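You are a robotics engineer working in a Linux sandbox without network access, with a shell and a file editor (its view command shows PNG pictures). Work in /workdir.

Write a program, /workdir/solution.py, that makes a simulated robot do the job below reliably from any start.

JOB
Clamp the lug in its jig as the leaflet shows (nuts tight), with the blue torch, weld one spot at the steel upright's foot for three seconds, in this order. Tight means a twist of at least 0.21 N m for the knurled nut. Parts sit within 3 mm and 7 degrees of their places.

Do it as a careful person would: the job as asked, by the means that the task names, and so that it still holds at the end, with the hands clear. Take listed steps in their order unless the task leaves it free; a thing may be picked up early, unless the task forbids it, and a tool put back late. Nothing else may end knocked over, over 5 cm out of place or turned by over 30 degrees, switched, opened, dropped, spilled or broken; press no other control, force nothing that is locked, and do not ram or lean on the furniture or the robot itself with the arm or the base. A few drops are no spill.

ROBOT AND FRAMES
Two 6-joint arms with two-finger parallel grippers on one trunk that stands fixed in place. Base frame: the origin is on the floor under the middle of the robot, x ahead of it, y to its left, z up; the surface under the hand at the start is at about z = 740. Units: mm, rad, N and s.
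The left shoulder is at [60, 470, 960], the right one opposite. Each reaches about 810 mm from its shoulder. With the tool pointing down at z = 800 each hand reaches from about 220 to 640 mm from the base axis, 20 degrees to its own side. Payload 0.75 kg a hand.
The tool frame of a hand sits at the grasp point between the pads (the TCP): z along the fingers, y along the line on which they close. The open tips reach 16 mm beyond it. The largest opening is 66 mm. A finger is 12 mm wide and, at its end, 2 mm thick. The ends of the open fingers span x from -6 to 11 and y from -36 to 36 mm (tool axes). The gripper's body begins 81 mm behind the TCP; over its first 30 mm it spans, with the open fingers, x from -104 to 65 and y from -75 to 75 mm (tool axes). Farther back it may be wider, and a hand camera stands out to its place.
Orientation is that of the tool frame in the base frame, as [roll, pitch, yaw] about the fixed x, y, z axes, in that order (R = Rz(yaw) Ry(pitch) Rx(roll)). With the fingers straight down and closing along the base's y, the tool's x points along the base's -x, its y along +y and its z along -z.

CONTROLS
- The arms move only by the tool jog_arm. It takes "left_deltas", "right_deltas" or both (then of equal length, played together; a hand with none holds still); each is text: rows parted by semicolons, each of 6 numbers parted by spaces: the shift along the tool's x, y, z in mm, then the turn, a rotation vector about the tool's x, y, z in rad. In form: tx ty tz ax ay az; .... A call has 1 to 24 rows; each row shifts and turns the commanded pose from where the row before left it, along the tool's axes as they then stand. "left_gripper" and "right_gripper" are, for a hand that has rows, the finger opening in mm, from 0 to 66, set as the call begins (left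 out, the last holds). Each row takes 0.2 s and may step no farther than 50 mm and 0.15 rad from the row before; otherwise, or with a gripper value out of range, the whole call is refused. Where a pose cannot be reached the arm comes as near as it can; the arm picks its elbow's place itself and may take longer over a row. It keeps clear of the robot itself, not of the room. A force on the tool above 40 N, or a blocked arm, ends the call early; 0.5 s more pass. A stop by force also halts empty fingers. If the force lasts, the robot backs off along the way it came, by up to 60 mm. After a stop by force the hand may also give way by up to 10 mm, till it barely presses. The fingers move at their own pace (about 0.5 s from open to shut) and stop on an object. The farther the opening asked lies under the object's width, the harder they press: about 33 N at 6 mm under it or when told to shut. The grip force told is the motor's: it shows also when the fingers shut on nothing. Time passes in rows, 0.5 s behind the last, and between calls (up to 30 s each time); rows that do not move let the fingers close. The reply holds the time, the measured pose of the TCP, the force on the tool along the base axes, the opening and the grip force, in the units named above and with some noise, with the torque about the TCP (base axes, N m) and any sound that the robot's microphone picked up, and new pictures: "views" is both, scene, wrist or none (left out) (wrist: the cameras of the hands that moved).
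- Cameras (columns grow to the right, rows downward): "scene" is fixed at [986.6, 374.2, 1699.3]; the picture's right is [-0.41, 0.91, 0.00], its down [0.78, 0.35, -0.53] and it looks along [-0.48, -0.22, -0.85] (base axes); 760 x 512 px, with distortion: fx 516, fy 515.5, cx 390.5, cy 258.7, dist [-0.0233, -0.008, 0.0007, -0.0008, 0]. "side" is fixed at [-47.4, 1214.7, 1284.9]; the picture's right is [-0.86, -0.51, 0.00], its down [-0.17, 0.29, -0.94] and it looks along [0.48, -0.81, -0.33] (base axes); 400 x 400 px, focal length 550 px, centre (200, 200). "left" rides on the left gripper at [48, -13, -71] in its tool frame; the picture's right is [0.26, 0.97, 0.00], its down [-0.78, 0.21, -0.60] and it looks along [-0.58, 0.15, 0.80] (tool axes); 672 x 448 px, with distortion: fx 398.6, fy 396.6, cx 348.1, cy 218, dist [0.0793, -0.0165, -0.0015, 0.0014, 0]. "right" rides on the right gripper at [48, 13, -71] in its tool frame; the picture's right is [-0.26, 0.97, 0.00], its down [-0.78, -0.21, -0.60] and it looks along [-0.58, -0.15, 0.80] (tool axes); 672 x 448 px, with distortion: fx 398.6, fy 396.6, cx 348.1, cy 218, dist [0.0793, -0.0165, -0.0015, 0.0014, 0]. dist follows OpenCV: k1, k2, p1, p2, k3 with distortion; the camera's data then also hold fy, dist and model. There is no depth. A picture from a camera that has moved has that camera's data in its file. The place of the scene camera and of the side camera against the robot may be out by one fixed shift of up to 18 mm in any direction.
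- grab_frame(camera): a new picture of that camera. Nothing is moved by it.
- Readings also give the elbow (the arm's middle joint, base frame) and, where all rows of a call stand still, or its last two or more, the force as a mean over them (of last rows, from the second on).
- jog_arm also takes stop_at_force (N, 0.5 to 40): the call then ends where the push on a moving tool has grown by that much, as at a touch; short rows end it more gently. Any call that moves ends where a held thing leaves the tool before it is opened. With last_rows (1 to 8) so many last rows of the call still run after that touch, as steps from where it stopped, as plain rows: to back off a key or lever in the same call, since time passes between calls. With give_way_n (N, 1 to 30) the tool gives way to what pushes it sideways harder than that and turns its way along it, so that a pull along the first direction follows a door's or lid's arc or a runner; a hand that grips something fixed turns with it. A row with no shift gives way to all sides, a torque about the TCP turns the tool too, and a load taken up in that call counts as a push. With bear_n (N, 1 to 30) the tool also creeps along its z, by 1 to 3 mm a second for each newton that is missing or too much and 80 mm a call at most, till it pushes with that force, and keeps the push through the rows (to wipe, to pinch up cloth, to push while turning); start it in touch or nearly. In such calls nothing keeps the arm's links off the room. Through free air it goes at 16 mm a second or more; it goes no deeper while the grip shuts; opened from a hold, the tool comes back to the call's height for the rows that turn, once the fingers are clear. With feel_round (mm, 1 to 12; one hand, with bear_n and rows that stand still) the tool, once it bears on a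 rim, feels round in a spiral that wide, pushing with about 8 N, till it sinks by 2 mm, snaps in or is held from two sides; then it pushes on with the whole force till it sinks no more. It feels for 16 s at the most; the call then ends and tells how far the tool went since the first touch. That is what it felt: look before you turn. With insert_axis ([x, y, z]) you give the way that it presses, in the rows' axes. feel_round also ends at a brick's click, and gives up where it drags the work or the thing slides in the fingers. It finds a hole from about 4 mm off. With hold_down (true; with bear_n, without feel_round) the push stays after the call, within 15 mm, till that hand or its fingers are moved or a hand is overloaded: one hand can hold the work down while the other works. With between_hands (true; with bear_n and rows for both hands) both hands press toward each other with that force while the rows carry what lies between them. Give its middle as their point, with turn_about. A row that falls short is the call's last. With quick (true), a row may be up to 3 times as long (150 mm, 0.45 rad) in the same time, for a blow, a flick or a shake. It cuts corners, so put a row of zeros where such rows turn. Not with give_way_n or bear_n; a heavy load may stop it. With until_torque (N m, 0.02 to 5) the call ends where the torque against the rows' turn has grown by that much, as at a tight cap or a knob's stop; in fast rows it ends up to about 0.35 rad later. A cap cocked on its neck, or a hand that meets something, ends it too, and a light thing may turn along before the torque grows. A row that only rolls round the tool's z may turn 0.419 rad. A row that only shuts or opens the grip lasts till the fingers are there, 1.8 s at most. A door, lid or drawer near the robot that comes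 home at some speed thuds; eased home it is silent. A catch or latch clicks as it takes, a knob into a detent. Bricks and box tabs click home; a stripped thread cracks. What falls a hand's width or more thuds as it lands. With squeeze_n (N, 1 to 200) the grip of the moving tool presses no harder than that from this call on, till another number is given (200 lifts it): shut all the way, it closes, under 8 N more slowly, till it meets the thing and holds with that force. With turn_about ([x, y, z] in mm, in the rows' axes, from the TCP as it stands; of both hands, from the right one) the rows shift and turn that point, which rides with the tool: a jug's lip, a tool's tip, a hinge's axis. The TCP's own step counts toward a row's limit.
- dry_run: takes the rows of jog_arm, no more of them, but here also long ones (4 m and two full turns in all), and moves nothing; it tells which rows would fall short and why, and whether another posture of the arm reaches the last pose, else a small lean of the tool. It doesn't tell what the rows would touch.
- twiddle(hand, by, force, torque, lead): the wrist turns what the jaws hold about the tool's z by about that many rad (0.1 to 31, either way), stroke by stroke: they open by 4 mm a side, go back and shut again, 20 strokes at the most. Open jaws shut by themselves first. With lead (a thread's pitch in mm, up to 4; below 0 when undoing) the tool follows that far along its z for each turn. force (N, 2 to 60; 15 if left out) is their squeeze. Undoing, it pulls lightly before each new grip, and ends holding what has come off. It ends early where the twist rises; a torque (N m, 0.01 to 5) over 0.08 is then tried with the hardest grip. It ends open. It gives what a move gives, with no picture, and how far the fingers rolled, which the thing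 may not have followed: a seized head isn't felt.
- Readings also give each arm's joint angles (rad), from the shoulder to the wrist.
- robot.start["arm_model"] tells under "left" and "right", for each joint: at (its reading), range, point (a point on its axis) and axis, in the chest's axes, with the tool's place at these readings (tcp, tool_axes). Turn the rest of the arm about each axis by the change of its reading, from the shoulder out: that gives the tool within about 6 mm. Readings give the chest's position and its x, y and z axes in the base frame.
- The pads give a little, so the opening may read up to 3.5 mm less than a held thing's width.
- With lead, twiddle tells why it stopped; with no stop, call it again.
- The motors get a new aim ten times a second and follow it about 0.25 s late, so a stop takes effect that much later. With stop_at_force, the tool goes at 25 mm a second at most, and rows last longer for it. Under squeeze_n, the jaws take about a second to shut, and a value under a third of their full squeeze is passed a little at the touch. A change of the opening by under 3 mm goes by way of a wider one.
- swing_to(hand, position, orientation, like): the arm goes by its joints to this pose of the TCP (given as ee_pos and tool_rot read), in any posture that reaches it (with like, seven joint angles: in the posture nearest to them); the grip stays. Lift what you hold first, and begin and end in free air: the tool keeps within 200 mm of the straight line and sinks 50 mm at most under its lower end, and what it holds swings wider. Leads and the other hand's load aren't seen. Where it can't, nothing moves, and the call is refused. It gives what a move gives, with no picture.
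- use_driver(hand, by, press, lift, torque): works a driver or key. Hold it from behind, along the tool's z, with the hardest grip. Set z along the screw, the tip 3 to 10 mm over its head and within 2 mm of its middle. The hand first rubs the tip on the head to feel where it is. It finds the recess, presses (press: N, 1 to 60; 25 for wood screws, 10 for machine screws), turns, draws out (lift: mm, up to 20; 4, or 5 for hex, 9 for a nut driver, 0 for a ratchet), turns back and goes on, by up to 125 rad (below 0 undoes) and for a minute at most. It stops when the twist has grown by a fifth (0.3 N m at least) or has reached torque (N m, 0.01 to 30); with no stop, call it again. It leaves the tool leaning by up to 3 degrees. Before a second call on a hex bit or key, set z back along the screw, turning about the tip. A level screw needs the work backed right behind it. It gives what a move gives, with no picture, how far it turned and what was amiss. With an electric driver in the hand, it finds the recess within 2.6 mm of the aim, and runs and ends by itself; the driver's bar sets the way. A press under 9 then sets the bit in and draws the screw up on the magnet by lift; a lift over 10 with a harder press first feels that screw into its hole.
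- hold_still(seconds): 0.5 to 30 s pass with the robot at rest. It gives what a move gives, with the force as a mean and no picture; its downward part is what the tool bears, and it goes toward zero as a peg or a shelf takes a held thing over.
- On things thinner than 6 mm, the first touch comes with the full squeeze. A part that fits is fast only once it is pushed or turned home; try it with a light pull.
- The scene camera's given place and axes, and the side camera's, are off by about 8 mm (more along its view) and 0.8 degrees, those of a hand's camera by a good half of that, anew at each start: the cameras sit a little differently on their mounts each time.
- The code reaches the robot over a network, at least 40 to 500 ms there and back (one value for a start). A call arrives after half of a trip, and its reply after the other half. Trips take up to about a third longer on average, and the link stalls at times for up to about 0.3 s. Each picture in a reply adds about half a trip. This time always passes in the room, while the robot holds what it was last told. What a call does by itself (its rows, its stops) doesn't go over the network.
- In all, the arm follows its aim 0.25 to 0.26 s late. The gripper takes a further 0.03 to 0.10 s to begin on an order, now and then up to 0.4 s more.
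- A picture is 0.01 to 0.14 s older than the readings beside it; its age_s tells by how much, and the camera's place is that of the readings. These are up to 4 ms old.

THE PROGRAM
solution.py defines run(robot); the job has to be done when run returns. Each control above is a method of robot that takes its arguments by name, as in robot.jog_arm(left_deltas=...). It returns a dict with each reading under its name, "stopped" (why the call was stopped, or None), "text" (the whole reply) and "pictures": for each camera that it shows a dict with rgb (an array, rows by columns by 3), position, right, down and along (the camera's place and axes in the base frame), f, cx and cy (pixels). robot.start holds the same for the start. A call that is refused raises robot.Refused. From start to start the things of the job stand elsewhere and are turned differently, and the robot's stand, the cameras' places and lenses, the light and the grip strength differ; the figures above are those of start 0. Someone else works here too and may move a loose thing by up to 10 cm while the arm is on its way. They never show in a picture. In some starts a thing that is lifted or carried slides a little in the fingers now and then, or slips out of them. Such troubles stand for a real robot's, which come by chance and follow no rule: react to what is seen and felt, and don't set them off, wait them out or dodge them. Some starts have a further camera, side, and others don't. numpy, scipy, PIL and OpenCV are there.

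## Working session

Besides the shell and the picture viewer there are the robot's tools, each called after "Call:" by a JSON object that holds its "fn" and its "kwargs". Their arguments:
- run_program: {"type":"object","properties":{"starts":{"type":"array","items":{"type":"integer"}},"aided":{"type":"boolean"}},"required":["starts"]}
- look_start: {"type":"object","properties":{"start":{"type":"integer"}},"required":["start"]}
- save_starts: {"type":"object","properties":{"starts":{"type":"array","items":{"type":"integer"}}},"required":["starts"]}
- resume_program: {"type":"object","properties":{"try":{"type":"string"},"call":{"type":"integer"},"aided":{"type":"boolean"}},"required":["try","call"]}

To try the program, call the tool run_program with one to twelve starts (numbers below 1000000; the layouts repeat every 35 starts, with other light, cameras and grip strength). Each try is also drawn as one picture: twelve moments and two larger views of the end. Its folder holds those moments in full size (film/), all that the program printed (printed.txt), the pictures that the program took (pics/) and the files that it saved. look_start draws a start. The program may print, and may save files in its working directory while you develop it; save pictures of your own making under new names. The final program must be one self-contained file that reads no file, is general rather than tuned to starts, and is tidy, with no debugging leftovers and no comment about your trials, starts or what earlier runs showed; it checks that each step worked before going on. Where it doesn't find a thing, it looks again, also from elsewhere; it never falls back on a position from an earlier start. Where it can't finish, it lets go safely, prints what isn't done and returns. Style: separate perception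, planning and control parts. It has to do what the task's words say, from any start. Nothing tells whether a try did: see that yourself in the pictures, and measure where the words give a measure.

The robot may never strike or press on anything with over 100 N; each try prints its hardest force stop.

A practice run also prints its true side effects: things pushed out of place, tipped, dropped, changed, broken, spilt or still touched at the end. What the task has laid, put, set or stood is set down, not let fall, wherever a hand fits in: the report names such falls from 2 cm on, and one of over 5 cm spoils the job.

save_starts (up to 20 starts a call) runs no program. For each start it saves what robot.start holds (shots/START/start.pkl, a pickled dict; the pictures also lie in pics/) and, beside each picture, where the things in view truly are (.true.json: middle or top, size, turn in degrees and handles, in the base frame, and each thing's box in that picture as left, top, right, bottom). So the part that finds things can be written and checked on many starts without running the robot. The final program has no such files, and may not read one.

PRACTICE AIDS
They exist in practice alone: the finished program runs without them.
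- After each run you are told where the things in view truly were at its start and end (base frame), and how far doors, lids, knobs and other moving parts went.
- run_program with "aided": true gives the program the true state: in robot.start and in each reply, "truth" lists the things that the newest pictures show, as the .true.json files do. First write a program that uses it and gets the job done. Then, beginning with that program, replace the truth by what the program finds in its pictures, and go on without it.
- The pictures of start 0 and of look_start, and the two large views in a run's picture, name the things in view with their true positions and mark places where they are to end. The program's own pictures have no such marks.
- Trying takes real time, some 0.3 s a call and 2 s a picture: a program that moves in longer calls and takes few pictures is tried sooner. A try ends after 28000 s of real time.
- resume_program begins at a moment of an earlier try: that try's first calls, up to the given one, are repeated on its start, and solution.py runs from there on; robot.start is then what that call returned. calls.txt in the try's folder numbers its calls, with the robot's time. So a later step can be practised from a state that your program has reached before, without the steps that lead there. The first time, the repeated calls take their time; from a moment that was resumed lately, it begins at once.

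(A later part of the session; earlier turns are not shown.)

```bash
cd /workdir; cat src/j_job.py src/z_run.py
```

```text
# ======================================================================================
# Control: the job
# ======================================================================================

LIGHT, HARD = 8, 200  # squeezes in N; the hard one leaves the grip its whole strength
TIGHT = 0.21  # N m
PITCH = 1.25  # of the studs' thread
WELD_SECONDS = 3.3  # with a margin for a gripper that begins late


class Job:
    def __init__(self, robot):
        self.arms = [Arm(robot, "left"), Arm(robot, "right")]
        self.bench = Bench()
        self.planner = Planner(self.bench, self.arms)
        self.at_work = None  # the thing that a hand last went for
        self.welded = False

    def other(self, arm):
        return self.arms[arm is self.arms[0]]

    def travel(self, arm, posture, **options):
        arm.swing(*self.planner.route(arm, posture), **options)

    def rest(self, arm):
        if np.abs(arm.wanted - rest_posture(arm))[:5].max() > 0.05:
            self.travel(arm, rest_posture(arm))

    def views(self, *arms):
        views = {arm: arm.view() for arm in arms}
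        for arm, view in views.items():
            other = self.other(arm)
            if apart(arm.tool, other.tool)[0] < 350:
                mask_hand(view, other.tool, other.gap, HAND_HULLS)
        return views

    def look_from(self, arm, posture):
        self.rest(self.other(arm))
        self.travel(arm, posture, opening=OPEN)
        return arm.view()

    # ---- Looking around

    def find_jig(self):
        """Put the world's origin under the jig."""
        for point, arm in itertools.product([(20, -20, 0), (20, -160, 0), (20, 120, 0), (120, 0, 0)], self.arms[::-1]):
            posture = self.planner.overlook(arm, np.array(point), 370)
            tool = None if posture is None else self.bench.find_jig(self.look_from(arm, posture))
            if tool is not None:
                offset = (arm.tool - tool)[:3, 3] * [1, 1, 0]
                for each in self.arms:
                    each.calibration.origin += offset
                return
        raise Trouble("the jig was not found")

    def calibrate(self, arm):
        for _ in range(10):
            self.bench.watch({arm: self.look_from(arm, self.planner.lesson(arm))}, [self.bench.jig])
            if len(arm.calibration.sightings) == 5:
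                note("terms", np.degrees(arm.calibration.terms[:8]), arm.calibration.terms[8:], arm.mount[:3, 3])  #DBG
                return
        raise Trouble(f"the {arm.hand} camera does not make out the jig")

    def examine(self, thing):
        """Look at a thing from three sides. Tells whether it is about where it was thought to be."""
        arm = self.arms[bool(thing.middle[1] + self.arms[0].calibration.origin[1] < 0)]
        views = [self.look_from(arm, posture) for posture in self.planner.around(arm, thing)]
        return bool(views) and self.bench.examine(views, thing)

    def look_for(self, sets, point, distance, fallen):
        """Look down on a point and strike off the sets that show. Gives the points where others were only glimpsed."""
        arm, glimpses = self.arms[bool(point[1] < 0)], []
        posture = self.planner.overlook(arm, np.r_[point[:2], 0], distance)
        if sets and posture is not None:
            view = self.look_from(arm, posture)
            for members in list(sets):
                share = self.bench.spot(view, members, fallen)
                if share and (self.examine(members[0]) if fallen else share > 0.55):
                    self.bench.things += members
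                    sets.remove(members)
                elif share and not fallen:
                    glimpses.append(members[0].middle)
        return glimpses

    def search(self, sets, points, fallen=False):
        """Look down on points, one after the other, till each set of things is found."""
        self.bench.things, self.bench.surveyed = self.bench.besides(*sum(sets, [])), False
        for distance, point in itertools.product((250, 300) if fallen else (330, 260), points):
            for glimpse in self.look_for(sets, point, distance, fallen):
                self.look_for(sets, glimpse, 250, fallen)
            if not sets:
                return
        raise Trouble("not found: " + ", ".join(members[0].kind.name for members in sets), attempts=2)

    def survey(self):
        self.find_jig()
        for arm, side, kinds in ((self.arms[1], -1, (TORCH, NUT, NUT)), (self.arms[0], 1, (BOARD, CLAMP, CLAMP))):
            self.calibrate(arm)
            self.search([new_set(kind) for kind in kinds], sweep(side))
        self.bench.surveyed = True

    def find_again(self, thing):
        """Find out where a thing is now and how it lies, and where the board is if it stood on that."""
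        company = [other for other in self.bench.set_of(thing) if other is not thing]
        if company and company[0].kind is BOARD:
            self.search([company], sweep_from(company[0].middle))
        thing.rest_at(thing.place)
        points = sweep_from(thing.middle)
        if not self.examine(thing):
            self.search([[thing]], points, fallen=True)
        self.bench.surveyed = True

    # ---- Taking and setting down

    def take(self, move):
        arm, thing, kind = move.arm, move.thing, move.thing.kind
        self.at_work, planned = thing, thing.place
        view = self.look_from(arm, within_reach(arm, shift(z=30) @ backed(planned @ move.grasp, 70)))
        if not self.bench.locate(view, thing, 12) or apart(planned, thing.place)[1] > 25:
            raise Trouble(f"the {kind.name} has moved")
        arm.glide(backed(thing.place @ move.grasp, 35))
        if not self.bench.locate(arm.view(), thing, 4) or apart(planned, thing.place)[1] > 25:
            raise Trouble(f"the {kind.name} has moved")
        tool = thing.place @ move.grasp
        arm.glide(backed(tool, 22), pace=4, opening=opening_for(move.pinch) if move.pinch else OPEN)
        arm.settle(backed(tool, 16), 1.2)
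        arm.glide(backed(tool, 3), pace=3)
        arm.settle(tool, 0.8)
        miss = to_step(inv(arm.tool @ pose(PAD)) @ tool @ pose(PAD))
        arm.grip(0, squeeze_n=HARD)
        note("gripped", arm.gap, deg(miss))  #DBG
        if not (0.8 * move.pinch.width - 2.5 < arm.gap < move.pinch.width + 2.5 if move.pinch else arm.gap > 8):
            raise Trouble(f"the fingers missed the {kind.name}")
        arm.held, arm.held_gap = thing, arm.gap
        arm.hold = pose(PAD) @ from_step(miss * [1, 0, 1, 0, 1, 0]) @ inv(move.grasp @ pose(PAD))
        arm.glide(shift(z=kind.entry + 16) @ tool, pace=3, free=False)

    def sight(self, arms, anchors, learn=True):
        """Look at what the first arm holds. Gives the tool's pose on it, as that arm has to be told it here."""
        arm, thing, views = arms[0], arms[0].held, self.views(*arms)
        if not shown(self.bench.watch(views, anchors, learn=learn), thing, least=0.52):
            self.bench.refit_hold(views, arm)
            if not shown(self.bench.watch(views, anchors, learn=False), thing, least=0.4):
                raise Trouble(f"the {thing.kind.name} does not show in the fingers")
        seen = pose(thing.place[:3, 3], (arm.tool @ arm.hold)[:3, :3])
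        return inv(seen) @ arm.tool

    def bring(self, move, above, aside=0.0, watched=False):
        """Carry what the arm holds to above its goal, and get the other arm to look on. Gives the arms that look."""
        arm, helper, kind = move.arm, self.other(move.arm), move.thing.kind
        tool = move.goal @ inv(arm.hold)
        self.travel(arm, within_reach(arm, shift(0, aside, above + 45) @ tool))
        arm.glide(shift(0, aside, above + 18) @ tool, pace=8)
        arm.glide(shift(0, aside, above) @ tool, pace=5)
        if watched:
            posture = self.planner.viewpoint(helper, arm, [tool, arm.tool, backed(tool, 35)],
                                             Thing(kind, Frame(shift(z=kind.entry) @ move.goal)))
            if posture is not None:
                self.travel(helper, posture, opening=OPEN)
                return [arm, helper]
        return [arm]

    def sink(self, arms, anchors, goal, entry, depth):
        """Steer the held thing down by sight till it is at `depth` or gets no farther. Gives its offset then."""
        arm, waits, pressed, expected = arms[0], 0, 0.0, np.inf
        for _ in range(16):
            self.sight(arms, anchors, learn=False)
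            offset = (arm.held.place - goal)[:3, 3]
            sideways, height = -offset[:2].clip(-3, 3), offset[2]
            pressed = pressed + height - expected if height < entry + 1.5 else 0.0
            pressed = max(0.0, pressed, (arm.tool - arm.calibration.tool(arm.wanted))[2, 3] - 3)
            note("      SINK", deg(mismatch(goal, arm.held.place)), "pressed %.1f" % pressed, waits, "q1 %.3f" % arm.q[1])  #DBG
            if height < depth + 0.6 or pressed > 5:
                break
            if height > entry + 4:
                down = 0.7 * (height - entry - 1)
            elif height > entry - 1.5 and np.linalg.norm(sideways) > (0.5 + 0.1 * waits if entry else 3) and waits < 5:
                down, waits = 0.0, waits + 1
            else:
                down = min(3.5 if height > entry - 2 else 7, height - depth + 1.5, 7.5 - pressed)
            if arm.steer(0.8 * sideways, down):
                break
            expected = height - down
        return offset

    def lower(self, arms, anchors, goal, entry=0.0, caught=2.5, depth=0.0, aside=0.0):
        """Bring the held thing down onto its goal, which meets it at `entry` and guides it from `caught` on."""
        arm = arms[0]
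        for aim in np.vstack([np.zeros((2, 2)), circle(0, 0, 1.2, 4)]):
            for hover in (shift(0, 0.8 * aside, entry + 14), shift(0, 0.3 * aside, entry + 7)):
                tool = goal @ self.sight(arms, anchors)
                if clearance(shift(z=caught) @ tool, arm.gap, self.bench.besides(arm.held)) < -2:
                    raise Trouble(f"the {arm.held.kind.name} has slid too far in the fingers")
                arm.glide(hover @ tool, pace=3)
            x, y, z = self.sink(arms, anchors, shift(*aim) @ goal, entry, depth)
            if z < caught and np.hypot(x, y) < (1.9 if entry else 5):
                return
            lifts = [shift(-x, aside - y, max(z, entry) + height - z) for height in (10, 26)]
            arm.glide(shift(z=max(3, entry - z)) @ arm.tool, *(lifts @ arm.tool), pace=3, free=False)
        raise Trouble(f"the {arm.held.kind.name} does not go down onto its place")

    def lay_down(self, move):
        """Set the held thing down on the table: by sight if it is held squarely."""
        arm, thing = move.arm, move.thing
        arms = self.bring(move, 25)
        if move.pinch:
            self.lower(arms, self.bench.fixed, move.goal)
        else:
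            arm.glide(shift(z=-1) @ move.goal @ inv(arm.hold), pace=2, free=False)
        arm.let_go()
        thing.rest_at(move.goal)
        if not self.bench.locate(arm.view(), thing, 8, SURE):
            self.find_again(thing)

    def insert(self, move):
        """Put the held thing on its seat, let go, and see that it rests there."""
        arm, thing, kind = move.arm, move.thing, move.thing.kind
        arms = self.bring(move, kind.entry + 25, kind.aside, True)
        self.lower(arms, self.bench.fixed, move.goal, kind.entry, kind.caught, kind.depth, kind.aside)
        x, y, z = thing.place[:3, 3]
        if kind is NUT:
            self.rest(self.other(arm))
            self.start_thread(arm, shift(x, y, z))
            arms = [arm]
        arm.let_go()
        thing.rest_at(pose((x, y, z if kind is NUT else move.goal[2, 3]), move.goal[:3, :3]))
        if not self.bench.confirm(self.views(*arms), thing, move.goal):
            raise Trouble(f"the {kind.name} does not rest on its seat")
        self.rest(self.other(arm))

    def install(self, kind, seat, whim):
        """Take one step toward having a part of this kind fixed on the seat. Tells whether it is."""
        for thing in self.bench.loose(kind):
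            if thing.sits_on(seat):
                if kind is NUT:
                    checkpoint("on_stud", self)  #DBG
                    self.screw_down(thing, seat, whim)
                self.bench.fix(thing, seat)
                return True
        move = self.planner.next_move(self.bench.loose(kind), seat, whim)
        note("MOVE", kind.name, move.arm.hand, "final" if move.final else six(move.goal), "%.1f" % move.cost, "pinch", move.pinch and kind.pinches.index(move.pinch), describe(move.thing.place @ move.grasp), "->", describe(move.goal @ move.grasp))  #DBG
        self.take(move)
        checkpoint("taken", self)  #DBG
        (self.insert if move.final else self.lay_down)(move)
        return False

    def inspect(self, whim):
        """Look again at the parts that merely stand in slots. They count as loose till they are installed anew."""
        arm, parts = self.arms[0], [thing for thing in self.bench.things if thing.kind in (UPRIGHT, GUSSET)]
        self.bench.fixed = [thing for thing in self.bench.fixed if thing not in parts]
        views = {arm: self.look_from(arm, self.planner.side_view(arm, (-0.6, 1, 1), whim))}
        for thing in parts:
            if not self.bench.confirm(views, thing, thing.place):
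                self.find_again(thing)
        return True

    # ---- The nuts

    def start_thread(self, arm, axis):
        """Turn a nut that has just been put on its stud as far as the hand gets."""
        tools = axis @ shift(z=-1.5) @ rz(-np.arange(0, 121, STROKE_STEP)) @ inv(axis) @ arm.tool
        room = clearance(tools, opening_for(NUT.pinches[0]), self.bench.besides(arm.held))
        good = (arm.calibration.margin(tools) > 0.04) & (room > 1)
        count = np.argmin(np.r_[True, good[1:], False])
        arm.follow([arm.calibration.joints(tool) for tool in tools[:count]], free=False)
        note("started", 6 * count, arm.gap, arm.force, arm.moment)  #DBG

    def nut_height(self, arm, nut, seat):
        """Measure how high a nut on its stud is above its seat."""
        x, y, _ = nut.place[:3, 3]
        if not shown(self.bench.watch(self.views(arm), self.bench.fixed, nut), nut):
            raise Trouble("the nut does not show on its stud")
        nut.rest_at(shift(x, y, max(nut.place[2, 3], seat[2, 3])))
        return nut.place[2, 3] - seat[2, 3]

    @staticmethod
    def stroke(arm, nut, grasps, squeeze, legs=1):
        """Take the hand round the nut and, open, back again. Gives the twist (N m) that it read after each leg."""
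        arm.settle(nut.place @ grasps[0], 1.5)
        postures, twists = [arm.calibration.joints(nut.place @ grasp) for grasp in grasps], []
        if squeeze:
            arm.grip(0, rows=3, squeeze_n=squeeze)
        if arm.gap < NUT.pinches[0].width - 6:
            raise Trouble("the fingers missed the nut")
        for leg in np.array_split(postures[1:], legs):
            arm.follow(leg, free=not squeeze)
            twists.append((arm.moment + np.cross(arm.force, arm.tool[:3, :3] @ PAD) / 1000)[2])
        note("stroke %s at %.2f gap %.1f" % (squeeze, nut.place[2, 3] - 40, arm.gap), "twist", np.array(twists), "grip", REC.last[arm.hand + "_finger_force"], versus(nut))  #DBG
        arm.follow(postures[-1:] * 2 + postures[::-1], opening=opening_for(NUT.pinches[0]))
        return np.array(twists)

    def run_down(self, arm, nut, seat, grasps):
        """Turn a nut with long strokes, a good way farther than it seems to need. The light grip slips once it is down."""
        advance = PITCH * STROKE_STEP * (len(grasps) - 1) / 360
        x, y, _ = nut.place[:3, 3]
        heights = np.arange(self.nut_height(arm, nut, seat), -2, -advance)
        arm.glide(nut.place @ grasps[0], pace=3)
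        for height in heights:
            nut.rest_at(shift(x, y, seat[2, 3] + max(0, height)))
            self.stroke(arm, nut, grasps, LIGHT)
        if self.nut_height(arm, nut, seat) > 2:
            raise Trouble("the nut does not run down its stud")

    def tighten(self, arm, nut, grasps):
        """Turn a nut with short, hard strokes, till several of them have met more twist than is asked for."""
        grasps = grasps[max(0, len(grasps) // 2 - 2):][:5]
        stroke = functools.partial(self.stroke, arm, nut, grasps, legs=len(grasps) - 1)
        arm.glide(nut.place @ grasps[0])
        idle, firm = (stroke(0) + stroke(0)) / 2, 0
        for _ in range(24):
            firm += max(stroke(HARD) - idle) > TIGHT
            if firm == 4:
                break
        if not firm:
            raise Trouble("the nut does not get tight")

    def screw_down(self, nut, seat, whim):
        self.at_work = nut
        nut.rest_at(shift(*seat[:2, 3], nut.place[2, 3]))
        arm, grasps = self.planner.strokes(nut, whim)
        note("STROKES", arm.hand, len(grasps), describe(grasps[0]), describe(grasps[-1]))  #DBG
        self.rest(self.other(arm))
        self.travel(arm, within_reach(arm, shift(z=45) @ nut.place @ grasps[0]), opening=opening_for(NUT.pinches[0]))
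        arm.glide(shift(z=22) @ nut.place @ grasps[0], pace=6)
        self.run_down(arm, nut, seat, grasps)
        checkpoint("run_down", self)  #DBG
        self.tighten(arm, nut, grasps)
        arm.let_go()
        arm.anchor()

    # ---- The weld

    def aim(self, arms, goal):
        """Shift the torch by sight till its nozzle is where it is in the goal."""
        arm, torch = arms[0], arms[0].held
        for mm in (12, 5, 1.5, 0, 0, 0):
            self.sight(arms, self.bench.fixed)
            note("nozzle", apply(arm.held.place, NOZZLE[:3, 3]) - CORNER, "turned %.1f" % apart(torch.place, goal)[1])  #DBG
            if apart(torch.place, goal)[1] > 12:
                raise Trouble("the torch turns in the fingers")
            miss = mismatch(torch.place @ NOZZLE, goal @ NOZZLE)[:3]
            if np.all(abs(miss) < (4, 2, 2)):
                break
            arm.glide(pose(miss + (0, -mm, mm)) @ arm.tool, pace=2)

    @staticmethod
    def squeeze_trigger(arm):
        """Hold the trigger down for the weld's time. The fingers shut and open equally late after their orders."""
        arm.grip(50, rows=1)
        before = arm.time
        arm.grip(50, rows=1)
        began, overhead = arm.time, min(arm.time - before - ROW, 1.2)
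        try:
            arm.grip(0, rows=2, squeeze_n=HARD)
            down = "click" in arm.heard or -3 < arm.gap - TORCH.pinches[0].width < 3.5
            note("trigger", arm.time - began, arm.gap, arm.heard)  #DBG
            if down:
                arm.grip(0, rows=max(1, round((began + WELD_SECONDS - arm.time - overhead) / ROW)))
            note("held", arm.time - began)  #DBG
        finally:
            arm.grip(OPEN, rows=1)
        return down

    def tack(self, move):
        """Weld the spot: one hand holds the torch at the corner, and the other squeezes its trigger."""
        arm, other, torch = move.arm, self.other(move.arm), move.thing
        self.bring(move, 85, -40)
        for height in (50, 25):
            self.sight([arm], self.bench.fixed)
            note("pivot", six(move.grasp @ arm.hold))  #DBG
            move, squeeze = self.planner.weld(torch)
            note("WELD again", round(move.cost, 2), ypr(move.goal), (move.goal @ NOZZLE)[:3, 2], squeeze[:3, 1:3].T.ravel())  #DBG
            arm.glide(shift(0, -25, height) @ move.goal @ move.grasp, pace=5)
        self.travel(other, within_reach(other, backed(move.goal @ squeeze, 110)), opening=OPEN)
        lookout = other.wanted
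        try:
            self.aim([arm, other], move.goal)
            for distance in (45, 0):
                other.glide(backed(torch.place @ squeeze, distance), pace=6)
                self.sight([arm, other], self.bench.fixed)
            other.settle(torch.place @ squeeze, 1)
            note("nozzle", apply(arm.held.place, NOZZLE[:3, 3]) - CORNER)  #DBG
            checkpoint("aimed", self)  #DBG
            if abs(np.linalg.norm((torch.place @ NOZZLE)[:3, 3] - CORNER) - STANDOFF) > 5.5:
                raise Trouble("the nozzle is not at the corner")
            self.welded = self.squeeze_trigger(other)
            if not self.welded:
                raise Trouble("the trigger did not go down")
        finally:
            if other.wanted is not lookout:
                other.glide(backed(other.tool, 70), free=False)
                other.swing(lookout)
            self.rest(other)
        arm.glide(shift(0, -20, 40) @ arm.tool)

    def hang_up(self, arm):
        """Put the torch back in its stand. It goes there high up, which lifts its hose clear of the forks."""
        torch, (stand,) = arm.held, self.bench.loose(STAND)
        move = Move(0, arm, torch, goal=stand.place @ CRADLE)
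        arm.swing(within_reach(arm, shift(z=290 - torch.place[2, 3]) @ arm.tool),
                  within_reach(arm, shift(20, -20, 190) @ move.goal @ inv(arm.hold)))
        self.lower(self.bring(move, 45, watched=True), [stand], move.goal, caught=6, depth=2)
        if apart(torch.place, move.goal)[1] > 5:
            raise Trouble("the torch does not go down into its stand")
        arm.glide(shift(z=-2) @ move.goal @ inv(arm.hold), pace=2, free=False)
        arm.let_go()
        torch.rest_at(move.goal)
        if not self.bench.locate(arm.view(), torch, 5):
            raise Trouble("the torch does not rest in its stand")

    def check_bead(self, whim):
        """Look for the bead, from a second side if need be. Without one, the spot counts as not welded."""
        arm = self.arms[1]
        for way in ((-0.3, -1, 1), (0.3, -1, 1.4)):
            view = self.look_from(arm, self.planner.side_view(arm, way, whim))
            self.bench.watch({arm: view}, self.bench.fixed)
            if self.bench.bead(view):
                return True
        self.welded = False
        raise Trouble("no bead shows at the corner")

    def weld(self, whim):
        """Take one step toward the spot being welded and the torch being back. Tells whether they are."""
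        (torch,), (stand,) = self.bench.loose(TORCH), self.bench.loose(STAND)
        if not self.welded:
            move, _ = self.planner.weld(torch, whim)
            note("WELD", round(move.cost, 2), ypr(move.goal), (move.goal @ NOZZLE)[:3, 2], describe(move.grasp))  #DBG
            self.take(move)
            self.tack(move)
        elif max(apart(torch.place, stand.place @ CRADLE)) < 20:
            return self.check_bead(whim)
        else:
            move = self.planner.next_move([torch], stand.place @ CRADLE, whim)
            self.take(move)
        self.hang_up(move.arm)
        return False

    # ---- The whole

    def free_hands(self, anywhere=False):
        """Get the empty hands clear of the things, and set down what a hand still holds."""
        for arm in sorted(self.arms, key=lambda arm: arm.held is not None):
            arm.anchor()
            if arm.held:
                arm.swing(within_reach(arm, shift(z=35) @ arm.tool), free=False)
                if arm.held.kind is TORCH and not anywhere:
                    self.hang_up(arm)
                else:
                    self.lay_down(self.planner.put_aside(arm, arm.held, inv(arm.hold)))
            elif arm.tool[2, 3] < TALLEST:
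                arm.let_go()
            self.rest(arm)

    def persist(self, step):
        """Repeat a step till it tells that it is done. After a trouble, clear up and look what is where."""
        self.at_work, troubles, upset = None, [], False
        for _ in range(24):
            try:
                if upset:
                    self.free_hands()
                    if self.at_work:
                        self.find_again(self.at_work)
                    self.at_work, upset = None, False
                    checkpoint("recovered", self)  #DBG
                if step(whim=0.3 * len(troubles)):
                    return
            except Trouble as trouble:
                note("TROUBLE", trouble); checkpoint("trouble", self)  #DBG
                troubles.append(str(trouble))
                upset = True
                if troubles.count(str(trouble)) >= trouble.attempts or len(troubles) > 9:
                    raise
        raise Trouble("the attempts lead nowhere")

    def steps(self):
        """The job's steps in their order, each with its name."""
        fitting = [(f"tighten a {kind.name}" if kind is NUT else f"seat a {kind.name}",
                    functools.partial(self.install, kind, seat)) for kind, seat in LEAFLET]
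        refitting = [(f"re{name} if it has shifted", step) for name, step in fitting[-3:]]
        return fitting + [("look the parts over", self.inspect), *refitting,
                          ("weld the spot and put the torch back", self.weld)]


def run(robot):
    job = Job(robot)
    steps = job.steps()
    try:
        job.survey()
        while steps:
            job.persist(steps[0][1])
            steps.pop(0)
    except (Trouble, robot.Refused) as trouble:
        print(f"Stopped: {trouble}. Not done: {'; '.join(name for name, _ in steps)}.")
    finally:
        for anywhere in (False, True):
            with contextlib.suppress(Trouble, robot.Refused):
                job.free_hands(anywhere)
                break
```

```bash
cd /workdir; cat src/f_bench.py src/h_arm.py
```

```text
# ======================================================================================
# Perception: the things on the table
# ======================================================================================

WORK_AREA = np.array([[-280.0, -630.0], [290.0, 620.0]])
TALLEST = 125.0  # no thing in the work area reaches this high
SEEN, SURE = 0.45, 0.58  # the share of its edges that a thing has to show where it is expected, and elsewhere


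class Thing(Body):
    """A thing whose frame rides on a second one: the fingertips, or a level frame that a set of things shares."""

    def __init__(self, kind, base, local=np.eye(4)):
        super().__init__(kind.shape, Frame(local, None, base))
        self.kind = kind

    @property
    def place(self):
        return self.frame.world

    @property
    def middle(self):
        return apply(self.place, self.shape.middle)

    def rest_at(self, place):
        base = pose(apply(place, self.shape.middle))
        self.frame = Frame(inv(base) @ place, None, Frame(base))

    def sits_on(self, seat):
        """Whether it is in its place on the jig; a nut may still be at the top of its stud."""
        limits = spread([2, 2, 7.5], [5, 5, 8]) if self.kind is NUT else spread(2, 5)
        return any(np.all(abs(to_step(inv(seat) @ self.place @ twin)) < limits) for twin in self.kind.twins)


def new_set(kind):
    base = Frame(np.eye(4))
    return [Thing(member, base, local) for member, local in SETS[kind]]


def scatter(points, attitudes, blur, count):
    """Random poses: near one of the points, in one of the attitudes, and turned any way about the vertical."""
    places = CHANCE.choice(points, count) + CHANCE.normal(0, 1, (count, 3)) * blur
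    return pose(places) @ rz(CHANCE.uniform(0, 360, count)) @ CHANCE.choice(np.array(attitudes), count)


def room_at(points, things):
    """How far points are from the nearest of the things, up to 50 mm."""
    room = np.full(points.shape[:-1], 50.0)
    for thing in things:
        near = np.linalg.norm(points - thing.place[:3, 3], axis=-1) < thing.shape.size + 50
        for prism in thing.shape.prisms if near.any() else ():
            room[near] = np.minimum(room[near], prism.distance(apply(inv(thing.place @ prism.place), points[near])))
    return room


def shown(fit, body=None, view=None, points=15, least=SEEN):
    share, count = fit.support(body, view)
    return share > least and count > points


def evidence(fit):
    share, count = fit.support()
    return (share - 0.4) * count ** 0.5


class Bench:
    """What is known of the jig and of the things around it."""

    def __init__(self):
        self.jig = Thing(JIG, Frame(np.eye(4)))
        self.things = [self.jig]
        self.fixed = [self.jig]
        self.surveyed = False

    def loose(self, kind):
        return [t for t in self.things if t.kind is kind and t not in self.fixed]

    def fix(self, thing, seat):
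        thing.rest_at(shift(*(thing.place - seat)[:2, 3].clip(-0.3, 0.3)) @ seat)
        self.fixed.append(thing)

    def besides(self, *things):
        return [t for t in self.things if t not in things]

    def set_of(self, thing):
        return [t for t in self.things if t.frame.parent is thing.frame.parent]

    def skyline(self, points, held):
        """How high the things near each point may reach."""
        heights = np.full(points.shape[:-1], 0.0 if self.surveyed else TALLEST)
        for thing in self.besides(held):
            near = np.linalg.norm(points[..., :2] - thing.place[:2, 3], axis=-1) < 1.3 * thing.shape.size + 30
            heights[near] = heights[near].clip(apply(thing.place, thing.shape.corners)[:, 2].max())
        return heights

    def _with_hiders(self, things):
        return things + [Body(t.shape, t.frame, 0) for t in self.besides(*things)
                         if any(apart(t.place, other.place)[0] < t.shape.size + 110 for other in things)]

    def find_jig(self, view):
        """Where the tool that took a view is in the jig's frame, if the view shows the jig."""
        ahead = pose(view.at_height([view.centre * [1, 0.6]], 0)[0])
        place = hunt([view], JIG.shape, ahead @ from_step(step_grid([170, 170, 0, 0, 0, 18], [10, 10, 1, 1, 1, 4.5])))[0]
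        view.frame = Frame(inv(place) @ view.frame.world, spread([40, 40, 15], 5))
        search([view], [self.jig], view.frame, step_grid([6, 6, 18, 0, 0, 3], [2, 2, 3, 1, 1, 1]), 6)
        fit = Fit([view], [self.jig], (16, 12, 8, 6, 4, 3))
        show(fit, "find_jig"); note("find_jig", "%.2f %d" % fit.support())  #DBG
        return view.frame.world if shown(fit, points=120, least=SURE) else None

    def _clues(self, view, kind, height):
        """Places on the table worth a closer look: patches of a kind's colour or, for bare steel, edges."""
        mask = view.tinted(kind.tint) if kind.tint else view.edge_maps(2).max(0) > 0.35
        mask = (mask & (view.sight == View.FAR)).astype(np.uint8)
        for known in self.things:
            corners = apply(known.place, known.shape.corners + 3 * unit(known.shape.corners - known.shape.middle))
            if known.kind is kind and view.depths(corners).min() > 20:
                cv2.fillConvexPoly(mask, cv2.convexHull(view.project(corners).astype(np.int32)), 0)
        if not mask.any():
            return np.zeros((0, 3))
        if kind.tint:
            _, _, stats, centres = cv2.connectedComponentsWithStats(mask)
            points = view.at_height(centres[1:], height)
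            extents = np.sqrt(stats[1:, cv2.CC_STAT_AREA]) * view.depths(points) / view.focal[0] / kind.shape.radius
            points = points[(extents > 0.3) & (extents < 2.5)]
        else:
            points = view.at_height(np.argwhere(mask)[:, ::-1], height)
        near = np.linalg.norm(points - view.camera[:3, 3], axis=1) < 340 + 3 * kind.shape.radius
        return points[near & np.all(points[:, :2] == points[:, :2].clip(*WORK_AREA), 1)] * [1, 1, 0]

    def _choose(self, views, members, places, level):
        """Put a set of things where its first one, at one of the places, fits the views best. Gives that fit."""
        first, base, options = members[0], members[0].frame.parent, []
        rivals = [t for t in self.besides(first) if t.kind is first.kind]
        for place in [*places, None]:
            place = max(options, key=lambda option: option[0])[1] if place is None else place
            if len(members) == 1:
                first.rest_at(place)
                base = first.frame.parent
            base.local = base.expected = place @ inv(first.frame.local)
            base.sigma = spread([20, 20, 3], [0.5, 0.5, 20]) if level else spread(20, 20)
            for view in views[:-1]:
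                view.frame = Frame(view.frame.expected, spread(1.5, 0.3))
            fit = Fit(views, self._with_hiders(members), (8, 5, 3))
            options.append((evidence(fit) - 100 * any(np.linalg.norm(t.middle - first.middle) < 12 for t in rivals), place))
            base.sigma, base.expected = None, base.local
        show(fit, first.kind.name); note("choose", first.kind.name, six(first.place), ["%.2f %d" % fit.support(None, v) for v in views], np.array([o[0] for o in options[:-1]]).round(1), versus(first))  #DBG
        return fit

    def spot(self, view, members, fallen):
        """Look for a set of things, or for one that may lie any way up. Gives the share of it that is in sight."""
        kind = members[0].kind
        attitudes = [kind.shape.resting(rest) for rest in kind.rests] if fallen else [SETS[kind][0][1]]
        if fallen and kind is TORCH:  # it may also lie across its stand
            attitudes += list(shift(z=75) @ from_step(CHANCE.normal(0, spread(12, [25, 8, 0]), (20, 6))))
            attitudes = [shift(45) @ attitude for attitude in attitudes]
        if fallen and not kind.tint:  # a thin part may also lean on others
            leaning = pose(np.zeros((300, 3)), Rotation.random(300, CHANCE).as_matrix())
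            attitudes = 100 * attitudes + [shift(z=8) @ kind.shape.resting(attitude) for attitude in leaning]
            view.discount(self.things, 2.3 * kind.shape.radius * view.focal[0] / (view.camera[2, 3] - 20))
        clues = self._clues(view, kind, apply(attitudes[0], kind.shape.middle)[2] + 5)
        if not len(clues):
            return 0.0
        blur = [min(25, 0.3 * kind.shape.radius)] * 2 + [6 * fallen]
        guesses = scatter(clues + [0, 0, 6 * fallen], attitudes, blur, 12000 if kind.tint else 50000)
        fit = self._choose([view], members, hunt([view], kind.shape, guesses, not fallen), not fallen)
        points = apply(members[0].place, kind.shape.edges[:, :3])
        in_sight = view.shows(view.project(points), view.depths(points)).mean()
        return in_sight * (shown(fit, members[0], points=25) and shown(fit, least=SURE))

    def examine(self, views, thing):
        """Measure, from several sides, how a thing lies that may be in any attitude. Tells whether it is there."""
        shape = thing.shape
        attitudes = from_step(CHANCE.normal(0, 0.2, (200, 6)))[:, None] @ np.array(thing.kind.rests)
        blur = 15 if thing.kind is TORCH else [4, 4, 7]
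        guesses = scatter([thing.middle], attitudes.reshape(-1, 4, 4) @ pose(-shape.middle), blur, 15000)
        fit = self._choose(views, [thing], [thing.place, *hunt(views, shape, guesses, False)], False)
        points = apply(thing.place, shape.edges[:, :3])
        hover = min(points[:, 2].min(), room_at(points, self.besides(thing)).min()) * (thing.kind is not TORCH)
        note("hover %.1f" % hover)  #DBG
        return -7 < hover < 12 and shown(fit, least=SURE) and all(shown(fit, view=view, points=0) for view in views[-2:])

    def refit_hold(self, views, arm):
        """Find a thing that has slid or turned far in the fingers."""
        steps = step_grid([16, 0, 16, 0, 100, 0], [2, 1, 2, 1, 5, 1])
        guesses = views[arm].frame.world @ pose(PAD) @ from_step(steps) @ pose(-PAD) @ arm.hold
        views = {other: view for other, view in views.items() if other is not arm} | {arm: views[arm]}
        places = hunt(views.values(), arm.held.shape, guesses, False)
        if shown(self._choose(list(views.values()), [arm.held], [arm.held.place, *places], False)):
            arm.hold = inv(views[arm].frame.world) @ arm.held.place

    def locate(self, view, thing, span, least=SEEN):
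        """Measure a resting thing anew, as the arm that took the view finds it. Tells whether it is there."""
        members, base = self.set_of(thing), thing.frame.parent
        bodies, before = self._with_hiders(members), (thing.frame, base.local, thing.frame.local)
        is_round = thing.kind is NUT and abs(thing.place[2, 2]) > 0.95
        twist = 0 if is_round else span * 35 / max(t.shape.radius for t in members)
        base.sigma = spread([20, 20, 2.5], [0.5, 0.5, 0.05 + 3 * twist])
        steps = step_grid([span, span, 3, 0, 0, twist], [span / 8, span / 8, 3, 1, 1, twist / 4 + 0.01])
        search([view], bodies, base, steps, 5)
        if len(members) > 1 and thing.kind is not BOARD:
            thing.frame.sigma = spread([2, 1, 0.3], 0.7)
        fit = Fit([view], bodies, (8, 6, 4, 3))
        base.sigma = thing.frame.sigma = None
        show(fit, thing.kind.name); note("locate", thing.kind.name, six(thing.place), "moved", deg(mismatch(before[1] @ before[2], thing.place)), "%.2f %d" % fit.support(thing), "%.2f %d" % fit.support(), versus(thing))  #DBG
        if thing.kind in (CLAMP, PLATE) and len(members) == 1:  # only their holes tell their ends apart
            fit = self._choose([view], members, [thing.place, thing.place @ rz(180)], True)
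        if shown(fit, thing, points=0 if len(members) > 1 else 15) and shown(fit, least=least):
            return True
        thing.frame, base.local, thing.frame.local = before
        return False

    def confirm(self, views, thing, seat):
        """Measure a thing that should rest on a seat. Tells whether it does."""
        fit = self.watch(views, self.fixed, thing)
        note("SET", thing.kind.name, thing.sits_on(seat), "%.2f %d" % fit.support(thing), deg(mismatch(seat, thing.place)))  #DBG
        return shown(fit, thing) and thing.sits_on(seat)

    @staticmethod
    def bead(view):
        """Whether a bead breaks the even line of the corner."""
        along, across = np.meshgrid(np.arange(-26.0, 27), np.arange(-6.0, 7))
        points = CORNER + np.stack([along, across.clip(None, 0), across.clip(0)], -1)
        pixels = view.project(points.reshape(-1, 3)).reshape(*along.shape, 2)
        strip = cv2.remap(view.tones, pixels.astype(np.float32), None, cv2.INTER_LINEAR)
        marks = abs(strip - np.median(strip, 1, keepdims=True)).mean((0, 2))
        note("BEAD", np.convolve(marks, np.ones(6) / 6, "valid").max(), np.median(marks), marks.argmax() - 26)  #DBG
        if REC: u, v = view.project(CORNER[None])[0].astype(int); cv2.imwrite(f"bead_{REC.n}.png", view.rgb[max(0, v - 45):v + 45, max(0, u - 70):u + 70, ::-1])  #DBG
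        return np.convolve(marks, np.ones(6) / 6, "valid").max() > 2 * np.median(marks) + 3

    def watch(self, views, anchors, unsure=None, learn=True):
        """Place the arms' cameras by things at rest, and with them what the hands hold and one thing that may have moved.

        `views` maps arms to their views. With `learn`, sightings of the jig go into the arms' calibration.
        """
        held = [arm.held for arm in views if arm.held]
        for arm, view in views.items():
            if arm.held:
                arm.held.frame = Frame(pose(-PAD) @ arm.hold, None, Frame(pose(PAD), None, view.frame))
        bodies = self._with_hiders(anchors + held + [unsure] * (unsure is not None))
        for arm, view in views.items():
            mm, degrees = arm.calibration.doubt(arm.q)
            view.frame.sigma = spread(1.5 * mm + 0.7, 1.5 * degrees + 0.15)
            if mm > 2.5 or degrees > 0.7:
                spans = np.repeat([min(12, 3 * mm), min(10, 3 * degrees)], 3)
                search([view], bodies, view.frame, step_grid(spans, np.maximum(spans / [1, 1, 1, 6, 6, 3], 1)), 12, anchors)
            search([view], bodies, view.frame, step_grid([3, 3, 4, 1.5, 1.5, 2], [1.5, 1.5, 2, 0.75, 0.75, 1]), 4, anchors)
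        slips = [(thing.frame.parent, spread([3, 0.4, 3], [1, 8, 1]), step_grid([6, 0, 6, 0, 14, 0], [1, 1, 1, 1, 2, 1]))
                 for thing in held]
        if unsure:
            slips.append((unsure.frame, spread([2, 2, 6], [2, 2, 0.1 if unsure.kind is NUT else 4]),
                          step_grid([3, 3, 10, 0, 0, 0], [1] * 6)))
        for frame, sigma, steps in slips:
            frame.sigma = sigma
            search(views.values(), bodies, frame, steps, 4, held + [unsure] * (unsure is not None))
        fit = Fit(list(views.values()), bodies, (8, 6, 4, 3))
        for arm, view in views.items():
            tool = view.frame.world
            if learn and shown(fit, self.jig, view, 60) and shown(fit, None, view):
                axes = np.kron(np.eye(2), tool[:3, :3])
                arm.calibration.add(arm.q, tool, axes @ view.frame.covariance @ axes.T)
            if arm.held:
                arm.hold = inv(tool) @ arm.held.place
            note("watch", arm.hand, "moved", deg(mismatch(view.frame.expected, tool)), ["%.2f %d" % fit.support(t, view) for t in [anchors[0], None] + held + [unsure] * (unsure is not None)], "F", arm.force)  #DBG
        for t in held + [unsure] * (unsure is not None): note("   ", t.kind.name, six(t.place), "slip", six(inv(t.frame.parent.expected) @ t.frame.parent.local), versus(t))  #DBG
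        show(fit, "watch")  #DBG
        for frame in [view.frame for view in views.values()] + [slip[0] for slip in slips]:
            frame.sigma = None
        return fit


# ======================================================================================
# Control: one arm
# ======================================================================================

ROW = 0.2  # seconds


class Arm:
    """Moves an arm through true tool poses. It leads each joint by what weight and friction hold it back."""

    PLAY = np.array([3.5, 3, 2, 1.5, 1, 2]) / 1000
    MOST_PLAY = np.array([6, 15, 15, 1.5, 1, 2]) / 1000

    def __init__(self, robot, hand):
        self.robot, self.hand = robot, hand
        self.chain = Chain(robot.start["arm_model"][hand], robot.start["chest position"])
        self.calibration = Calibration(self.chain)
        self.held, self.hold, self.held_gap = None, None, 0.0  # the thing in the fingers, and its pose in the tool frame
        self._note(robot.start)
        self.mount = true_mount(robot.start["pictures"][hand], self.chain.forward(self.q), self.gap)
        self.anchor()

    @property
    def tool(self):
        return self.calibration.tool(self.q)

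    def _note(self, reply):
        position, angles, self.gap, self.force, self.moment = (
            np.array(reply[f"{self.hand}_{name}"]) for name in ("ee_pos", "tool_rot", "finger_gap", "force", "moment"))
        self.q = self.chain.joints(pose(position, Rotation.from_euler("xyz", angles).as_matrix()))
        self.time, self.heard, self.readings = reply["time"], reply.get("heard", ""), reply[f"{self.hand}_joint angles"]
        if self.held:
            self.held.rest_at(self.tool @ self.hold)

    def anchor(self):
        """Rows go on from the last commanded pose. A swing to where the arm stands makes that pose known."""
        self.command, self.wanted, self.adrift = self.q.copy(), self.q.copy(), True
        self.heading, self.trim, self.play = np.zeros(6), np.zeros(6), self.PLAY.copy()
        command = self.q + self._lag(self.q)
        tool = self.chain.forward(command)
        with contextlib.suppress(self.robot.Refused):
            self._note(self.robot.swing_to(hand=self.hand, position=tool[:3, 3].tolist(), like=self.readings,
                                           orientation=Rotation.from_matrix(tool[:3, :3]).as_euler("xyz").tolist()))
            self.command, self.adrift = command, False
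        if self.adrift: note("ADRIFT")  #DBG

    def view(self):
        view = View(self.robot.grab_frame(camera=self.hand)["pictures"][self.hand], Frame(self.tool), self.mount)
        mask_hand(view, self.tool, self.gap, FINGER_HULLS)
        return view

    def _parted(self, start, end):
        """The postures that lead on from one to another in steps that are short enough for a row."""
        distance, angle = apart(*self.chain.forward(np.array([start, end])))
        if distance < 47 and angle < 8.2:
            return [end]
        return self._parted(start, (start + end) / 2) + self._parted((start + end) / 2, end)

    def _jog(self, commands, opening=None, **options):
        """Send postures as rows; tells why the arm stopped short of the last, if it did."""
        path = [self.command]
        for command in commands:
            path += self._parted(path[-1], command)
        poses = self.chain.forward(np.array(path))
        rows = [" ".join(f"{v:.6f}" for v in to_step(inv(a) @ b)) for a, b in itertools.pairwise(poses)]
        if opening is not None:
            options[f"{self.hand}_gripper"] = float(np.clip(opening, 0, OPEN))
        stopped, self.command = None, path[-1]
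        while rows and not stopped:
            try:
                reply = self.robot.jog_arm(**{f"{self.hand}_deltas": ";".join(rows[:24])}, **options)
            except self.robot.Refused as refusal:
                self.anchor()
                raise Trouble(f"a move was refused ({refusal})") from refusal
            self._note(reply)
            stopped, rows = reply["stopped"] or "short" in reply["text"] and "fell short", rows[24:]
            if self.heard: note("HEARD", self.heard)  #DBG
        if stopped:
            note("STOP", self.hand, reply["stopped"], [l for l in reply["text"].split("\n") if "short" in l])  #DBG
            self.anchor()
        if self.held and (self.gap < 0.4 * self.held_gap or "left the tool" in (stopped or "")):
            thing, self.held = self.held, None
            raise Trouble(f"the {thing.kind.name} slipped out of the fingers")
        return stopped

    def _lag(self, q):
        outward = np.array([np.cos(q[0]), np.sin(q[0]), 0])
        elbow = 0.017 * np.sin(q[1] + q[2]) + 0.004 * self.chain.forward(q)[:3, 2] @ outward
        sag = np.array([0, 0.013 * np.sin(q[1]) + 0.5 * elbow, elbow, 0, 0, 0])
        return self.trim - sag + self.heading * (self.play + 0.5 * np.abs(sag))

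    def _learn(self, start, turned_at):
        """After a long move the miss tells of the joints' sag, after a short one also of their play."""
        miss = self.wanted - self.q
        miss *= 0.7 * (((self.q - turned_at) * self.heading > 0.002) | (miss * self.heading > 0))
        stretch = 1 + np.cos(self.q[2])
        effect = np.array([[2 * stretch, stretch], [stretch, 1]])  # misses of shoulder and elbow that cancel count less
        miss[1:3] = np.linalg.solve(effect + 0.2 * np.eye(2), effect @ miss[1:3])
        if np.abs(self.wanted - start).max() > 0.1:
            self.trim, self.play = self.trim + miss, 0.8 * self.play + 0.2 * self.PLAY
        else:
            play = (self.play + self.heading * miss / 2).clip(0, self.MOST_PLAY)
            self.trim, self.play = self.trim + miss - self.heading * (play - self.play), play

    def follow(self, postures, free=True, start=None, **options):
        """Pass through postures. A move through free air also teaches how far the joints trail."""
        start = self.q if start is None else start
        commands, turned_at, furthest = [], start.copy(), start.copy()
        for q in postures:
            back = (np.abs(q - furthest) > 0.0012) & (np.sign(q - furthest) != self.heading)
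            turned_at[back], self.heading[back] = furthest[back], np.sign(q - furthest)[back]
            furthest = np.where((q - furthest) * self.heading > 0, q, furthest)
            commands.append(q + self._lag(q))
        self.wanted = postures[-1]
        stopped = self._jog(commands + commands[-1:], **options)
        if REC: REC.log[-1]["ctl"] = dict(hand=self.hand, free=free, held=self.held and self.held.kind.name, **{k: getattr(self, k).copy() for k in "q wanted command heading trim play".split()}, start=start)  #DBG
        if free:
            if stopped or apart(*self.chain.forward(np.array([self.q, self.wanted])))[0] > 25 + 25 * self.adrift:
                raise Trouble(f"the {self.hand} arm was held up")
            if self.adrift:
                self.anchor()
            else:
                self._learn(start, turned_at)
        return stopped

    def swing(self, *stops, **options):
        """Go through postures by the joints."""
        postures = []
        for start, end in itertools.pairwise([self.wanted, *stops]):
            poses = self.chain.forward(np.linspace(start, end, 9))
            way = np.sum([apart(a, b) for a, b in itertools.pairwise(poses)], 0)
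            count = int(0.99 + max(*way / [36, 6.5], *np.abs(end - start) / 0.2))
            postures += list(np.linspace(start, end, count + 1)[1:])
        postures = [self.wanted, *postures[:-1], stops[-1]]
        ease_in, ease_out = 0.7 * postures[0] + 0.3 * postures[1], 0.7 * postures[-1] + 0.3 * postures[-2]
        self.follow([ease_in, *postures[1:-1], ease_out, postures[-1]], **options)

    def glide(self, *tools, pace=12.0, **options):
        """Go along straight lines through tool poses, `pace` mm a row."""
        postures, last = [], self.tool
        for tool in tools:
            if self.calibration.margin(tool) < -0.12:
                raise Trouble(f"a pose is out of the {self.hand} arm's reach")
            distance, angle = apart(last, tool)
            count = 1 + int(max(distance / pace, angle / 5))
            postures += [self.calibration.joints(nudged(last, mismatch(last, tool) * k / count))
                         for k in range(1, count + 1)]
            last = tool
        return self.follow(postures, **options)

    def steer(self, sideways, down=0.0):
        """A fine move on from the last one. Where it can, the wrist, which has the least play, does the sideways part."""
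        tool = self.calibration.tool(self.wanted)
        wrist = backed(tool, self.chain.links[2])[:3, 3]
        lever = apply(tool, PAD)[2] - wrist[2]
        swung = shift(*sideways) @ tool
        if lever < -90:
            swung = pose(wrist) @ from_step([0, 0, 0, -sideways[1] / lever, sideways[0] / lever, 0]) @ pose(-wrist) @ tool
        down = max(0.0, down + (swung - tool)[2, 3])
        postures = [self.calibration.joints(shift(z=-mm) @ swung) for mm in np.linspace(0, down, 2 + int(down / 1.3))]
        return self.follow(postures, free=False, start=self.wanted)

    def settle(self, tool, within):
        """Creep up on a tool pose till the fingertips are there, or bear on something."""
        for leniency in (1, 1, 1.2, 1.5, 2, 2.5):
            if apart(self.tool @ pose(PAD), tool @ pose(PAD))[0] < within * leniency or self.force[2] > 12:
                break
            self.glide(tool, pace=1)

    def grip(self, opening, rows=2, **options):
        self._jog([self.command] * rows, opening, **options)

    def let_go(self):
        self.held = None
        self.grip(self.gap + 14)
        away = backed(self.tool, 35)
        self.glide(away if self.calibration.margin(away) > -0.1 else shift(z=15) @ self.tool, pace=5, free=False)
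        self.grip(OPEN, rows=1)
```

```bash
cd /workdir; W=200 ./pr 036:1138 630 730 | cut -c1-220 | head -120; ls runs/036_start1138 | head -30
```

```text
632 stroke 200 at 0.77 gap 29.2 twist [0.35 0.29 0.24 0.16] grip 20.5 TRUE [-73. 0. 49.] -168.0 0
== checkpoint step4 call 637 t=1357
637 MOVE upright left final 3.3 pinch 0 head -21 lean 49 camz 0.8 -> head -0 lean 49 camz 0.8
641 locate upright [138.08 456.51 13.68 -0.41 0.3 -20.66] moved [-0.35 -2.11 -1. 0.39 0.23 -0.06] 0.79 111 0.81 713 TRUE [139. 457. 45.] -21.0 0
643 locate upright [138.29 456.91 14.74 -0.29 0.29 -20.53] moved [0.21 0.4 1.06 0.12 -0.04 0.13] 0.82 158 0.81 738 TRUE [139. 457. 45.] -21.0 0
651 gripped 5.8 [-0.83 0.69 0.38 0.05 -0.3 -0.05]
== checkpoint taken call 652 t=1384
653 STOP left stopped in row 9 (left hand): the held thing left the tool; the commanded pose is now the measured one []
654 TROUBLE the upright slipped out of the fingers
== checkpoint trouble call 654 t=1387
664 choose upright [135.57 452.13 194.45 53.76 130.01 -17.34] [0.17 239, 0.36 198, 0.20 126] [-5.6 -4.1 -4.1 -4. -4.6 -4.4 -4.2 -3.8 -3.9 -4.7 -5.7] TRUE [119. 427. 38.] -30.0 57
664 hover 50.0
666 choose upright [37.57 604.12 45.11 -66.6 50.68 -140.35] [0.79 112] [1.9 1.6 3.6 1.1 3.3 4.1 1.2 1.8 3. 2.6] TRUE [119. 427. 38.] -30.0 57
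673 choose upright [33.44 610.49 54.57 43.2 61.02 27.82] [0.67 184, 0.27 194, 0.04 254] [-6.2 -4.5 -4.1 -3.2 -3.6 -5.7 -3.8 -5.9 -2.6 -4.3 -3.3] TRUE [119. 427. 38.] -30.0 57
673 hover 31.4
675 choose upright [234. 384.3 51.39 -3.12 15.31 172.84] [0.89 139] [5.8 5.6 5.3 4.2 4.5 4.5 5. 2.9 4.5 4.3] TRUE [119. 427. 38.] -30.0 57
685 choose upright [246.79 386.94 58.61 -1.9 -6. 11.51] [0.19 127, 0.18 156, 0.75 151] [-5.1 -1.1 -0.9 -1.7 -2.5 -2.3 -1.1 -2.3 -2.7 -2.7 -0.4] TRUE [119. 427. 38.] -30.0 57
685 hover 49.1
687 choose upright [233.26 387.13 50.08 -23.33 -17.73 -20.63] [0.90 139] [5.9 3.9 3.3 5.1 3.6 4.2 2.2 4.5 1.6 1.3] TRUE [119. 427. 38.] -30.0 57
697 choose upright [237.38 388.83 41.87 10.66 -0.72 -168.66] [0.19 145, 0.69 150, 0.31 149] [-3.2 -0. -0.1 -0.9 -2. -0.8 -0.8 -2.2 -1.2 -1.4 -0.1] TRUE [119. 427. 38.] -30.0 57
697 hover 32.0
699 choose upright [-140.29 457.28 56.95 -94.18 -113.94 69.07] [0.98 58] [3.9 3.9 4.4 3.1 3.9 3.3 2.5 3.5 2.8 3.2] TRUE [119. 427. 38.] -30.0 57
706 choose upright [-188.09 446.12 21.71 -11.23 40.14 -92.11] [0.71 191, 0.03 216, 0.10 186] [-9.6 -5.1 -5.2 -3.2 -6.7 -6.2 -7.3 -4.7 -8.3 -7.7 -6.8] TRUE [119. 427. 38.] -30.0 57
706 hover 8.8
708 choose upright [129.99 448.05 18.8 54.71 -14.44 -27.88] [0.92 143] [6.2 6.2 2. 0.9 1.1 -0. -2. 1.5 1.2 6.2] TRUE [119. 427. 38.] -30.0 57
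716 choose upright [129.68 447.77 19.79 55.16 -14.88 -27.37] [0.83 175, 0.84 236, 0.84 244] [11.1 11.1 1.9 8.3 3.9 11.1 4.1 -0.6 3.1 1.7 -0.4] TRUE [119. 427. 38.] -30.0 57
716 hover -1.5
== checkpoint recovered call 716 t=1580
716 TROUBLE no hand can bring the upright to its seat
== checkpoint trouble call 716 t=1586
== checkpoint recovered call 722 t=1592
722 TROUBLE no hand can bring the upright to its seat
== checkpoint trouble call 722 t=1599
== checkpoint recovered call 724 t=1601
724 TROUBLE no hand can bring the upright to its seat
== checkpoint trouble call 724 t=1607
== checkpoint recovered call 726 t=1609
726 TROUBLE no hand can bring the upright to its seat
== checkpoint trouble call 726 t=1613
== checkpoint recovered call 728 t=1615
728 TROUBLE no hand can bring the upright to its seat
== checkpoint trouble call 728 t=1622
Traceback (most recent call last):
 File "solution.py", line 2330, in run
 try: body(begin(r))
 File "solution.py", line 2325, in body
 do(job,range(13)); job.free_hands(); print(ALL DONE)
 File "solution.py", line 2323, in do
 name,step=job.steps()[k]; job.persist(step); job.done.append(k); checkpoint(step%d%k,job)
 File "solution.py", line 2201, in persist
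 if step(whim=0.3 * len(troubles)):
 File "solution.py", line 1976, in install
 move = self.planner.next_move(self.bench.loose(kind), seat, whim)
 File "solution.py", line 1485, in next_move
 raise Trouble(f"no hand can bring the {kind.name} to its seat")
<run_path>.Trouble: no hand can bring the upright to its seat
calls 728 pics 140 wait 1362 total 1622
calls.txt
film
film.png
log.pkl
pics
printed.txt
solution.py
state_0035_survey.pkl
state_0047_taken.pkl
state_0083_step0.pkl
state_0097_taken.pkl
state_0132_step1.pkl
state_0149_taken.pkl
state_0190_step2.pkl
state_0205_taken.pkl
state_0226_on_stud.pkl
state_0393_run_down.pkl
state_0439_step3.pkl
state_0449_taken.pkl
state_0480_on_stud.pkl
state_0585_run_down.pkl
state_0637_step4.pkl
state_0652_taken.pkl
state_0654_trouble.pkl
state_0716_recovered.pkl
state_0716_trouble.pkl
state_0722_recovered.pkl
state_0722_trouble.pkl
state_0724_recovered.pkl
state_0724_trouble.pkl
```

```bash
cd /workdir; ls runs/036_start1138/v07* runs/036_start1138/v066*; cat tile.py; python3 tile.py 036:1138 2 1 v0716a_upright v0716b_upright v0716c_upright v0708a_upright
```

```text
runs/036_start1138/v0664a_upright.png
runs/036_start1138/v0664b_upright.png
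runs/036_start1138/v0664c_upright.png
runs/036_start1138/v0666a_upright.png
runs/036_start1138/v0706a_upright.png
runs/036_start1138/v0706b_upright.png
runs/036_start1138/v0706c_upright.png
runs/036_start1138/v0708a_upright.png
runs/036_start1138/v0716a_upright.png
runs/036_start1138/v0716b_upright.png
runs/036_start1138/v0716c_upright.png
import cv2,sys,numpy as np,glob
def tile(files,out,cols=3,scale=1.0,gamma=1.0):
    ims=[]
    for f in files:
        im=cv2.imread(f) if isinstance(f,str) else f.copy()
        if gamma!=1: im=(255*(im/255.)**gamma).astype(np.uint8)
        if ims or scale!=1:
            sz=(ims[0].shape[1],ims[0].shape[0]) if ims else (int(im.shape[1]*scale),int(im.shape[0]*scale))
            im=cv2.resize(im,sz,interpolation=cv2.INTER_AREA if sz[0]<im.shape[1] else cv2.INTER_CUBIC)
        if isinstance(f,str): cv2.putText(im,f.split('/')[-1][:-4],(5,im.shape[0]-8),0,0.6,(0,255,255),1)
        ims.append(im)
    while len(ims)%cols: ims.append(np.zeros_like(ims[0]))
    cv2.imwrite(out,np.vstack([np.hstack(ims[i:i+cols]) for i in range(0,len(ims),cols)]))
if __name__=='__main__':
    d=sorted(glob.glob('runs/'+sys.argv[1].replace(':','_start')+('' if ':' in sys.argv[1] else '_*')))[0]; cols=int(sys.argv[2]); sc=float(sys.argv[3])
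    fs=[]
    for n in sys.argv[4:]:
        g=sorted(glob.glob(f'{d}/pics/{n}*.png')) or sorted(glob.glob(f'{d}/{n}*.png')+glob.glob(f'{d}/{n}*.jpg'))
        fs.append(g[0])
    tile(fs,'tmp/a.png',cols,sc,1.0 if sys.argv[4][0]=="v" else 0.75)
```

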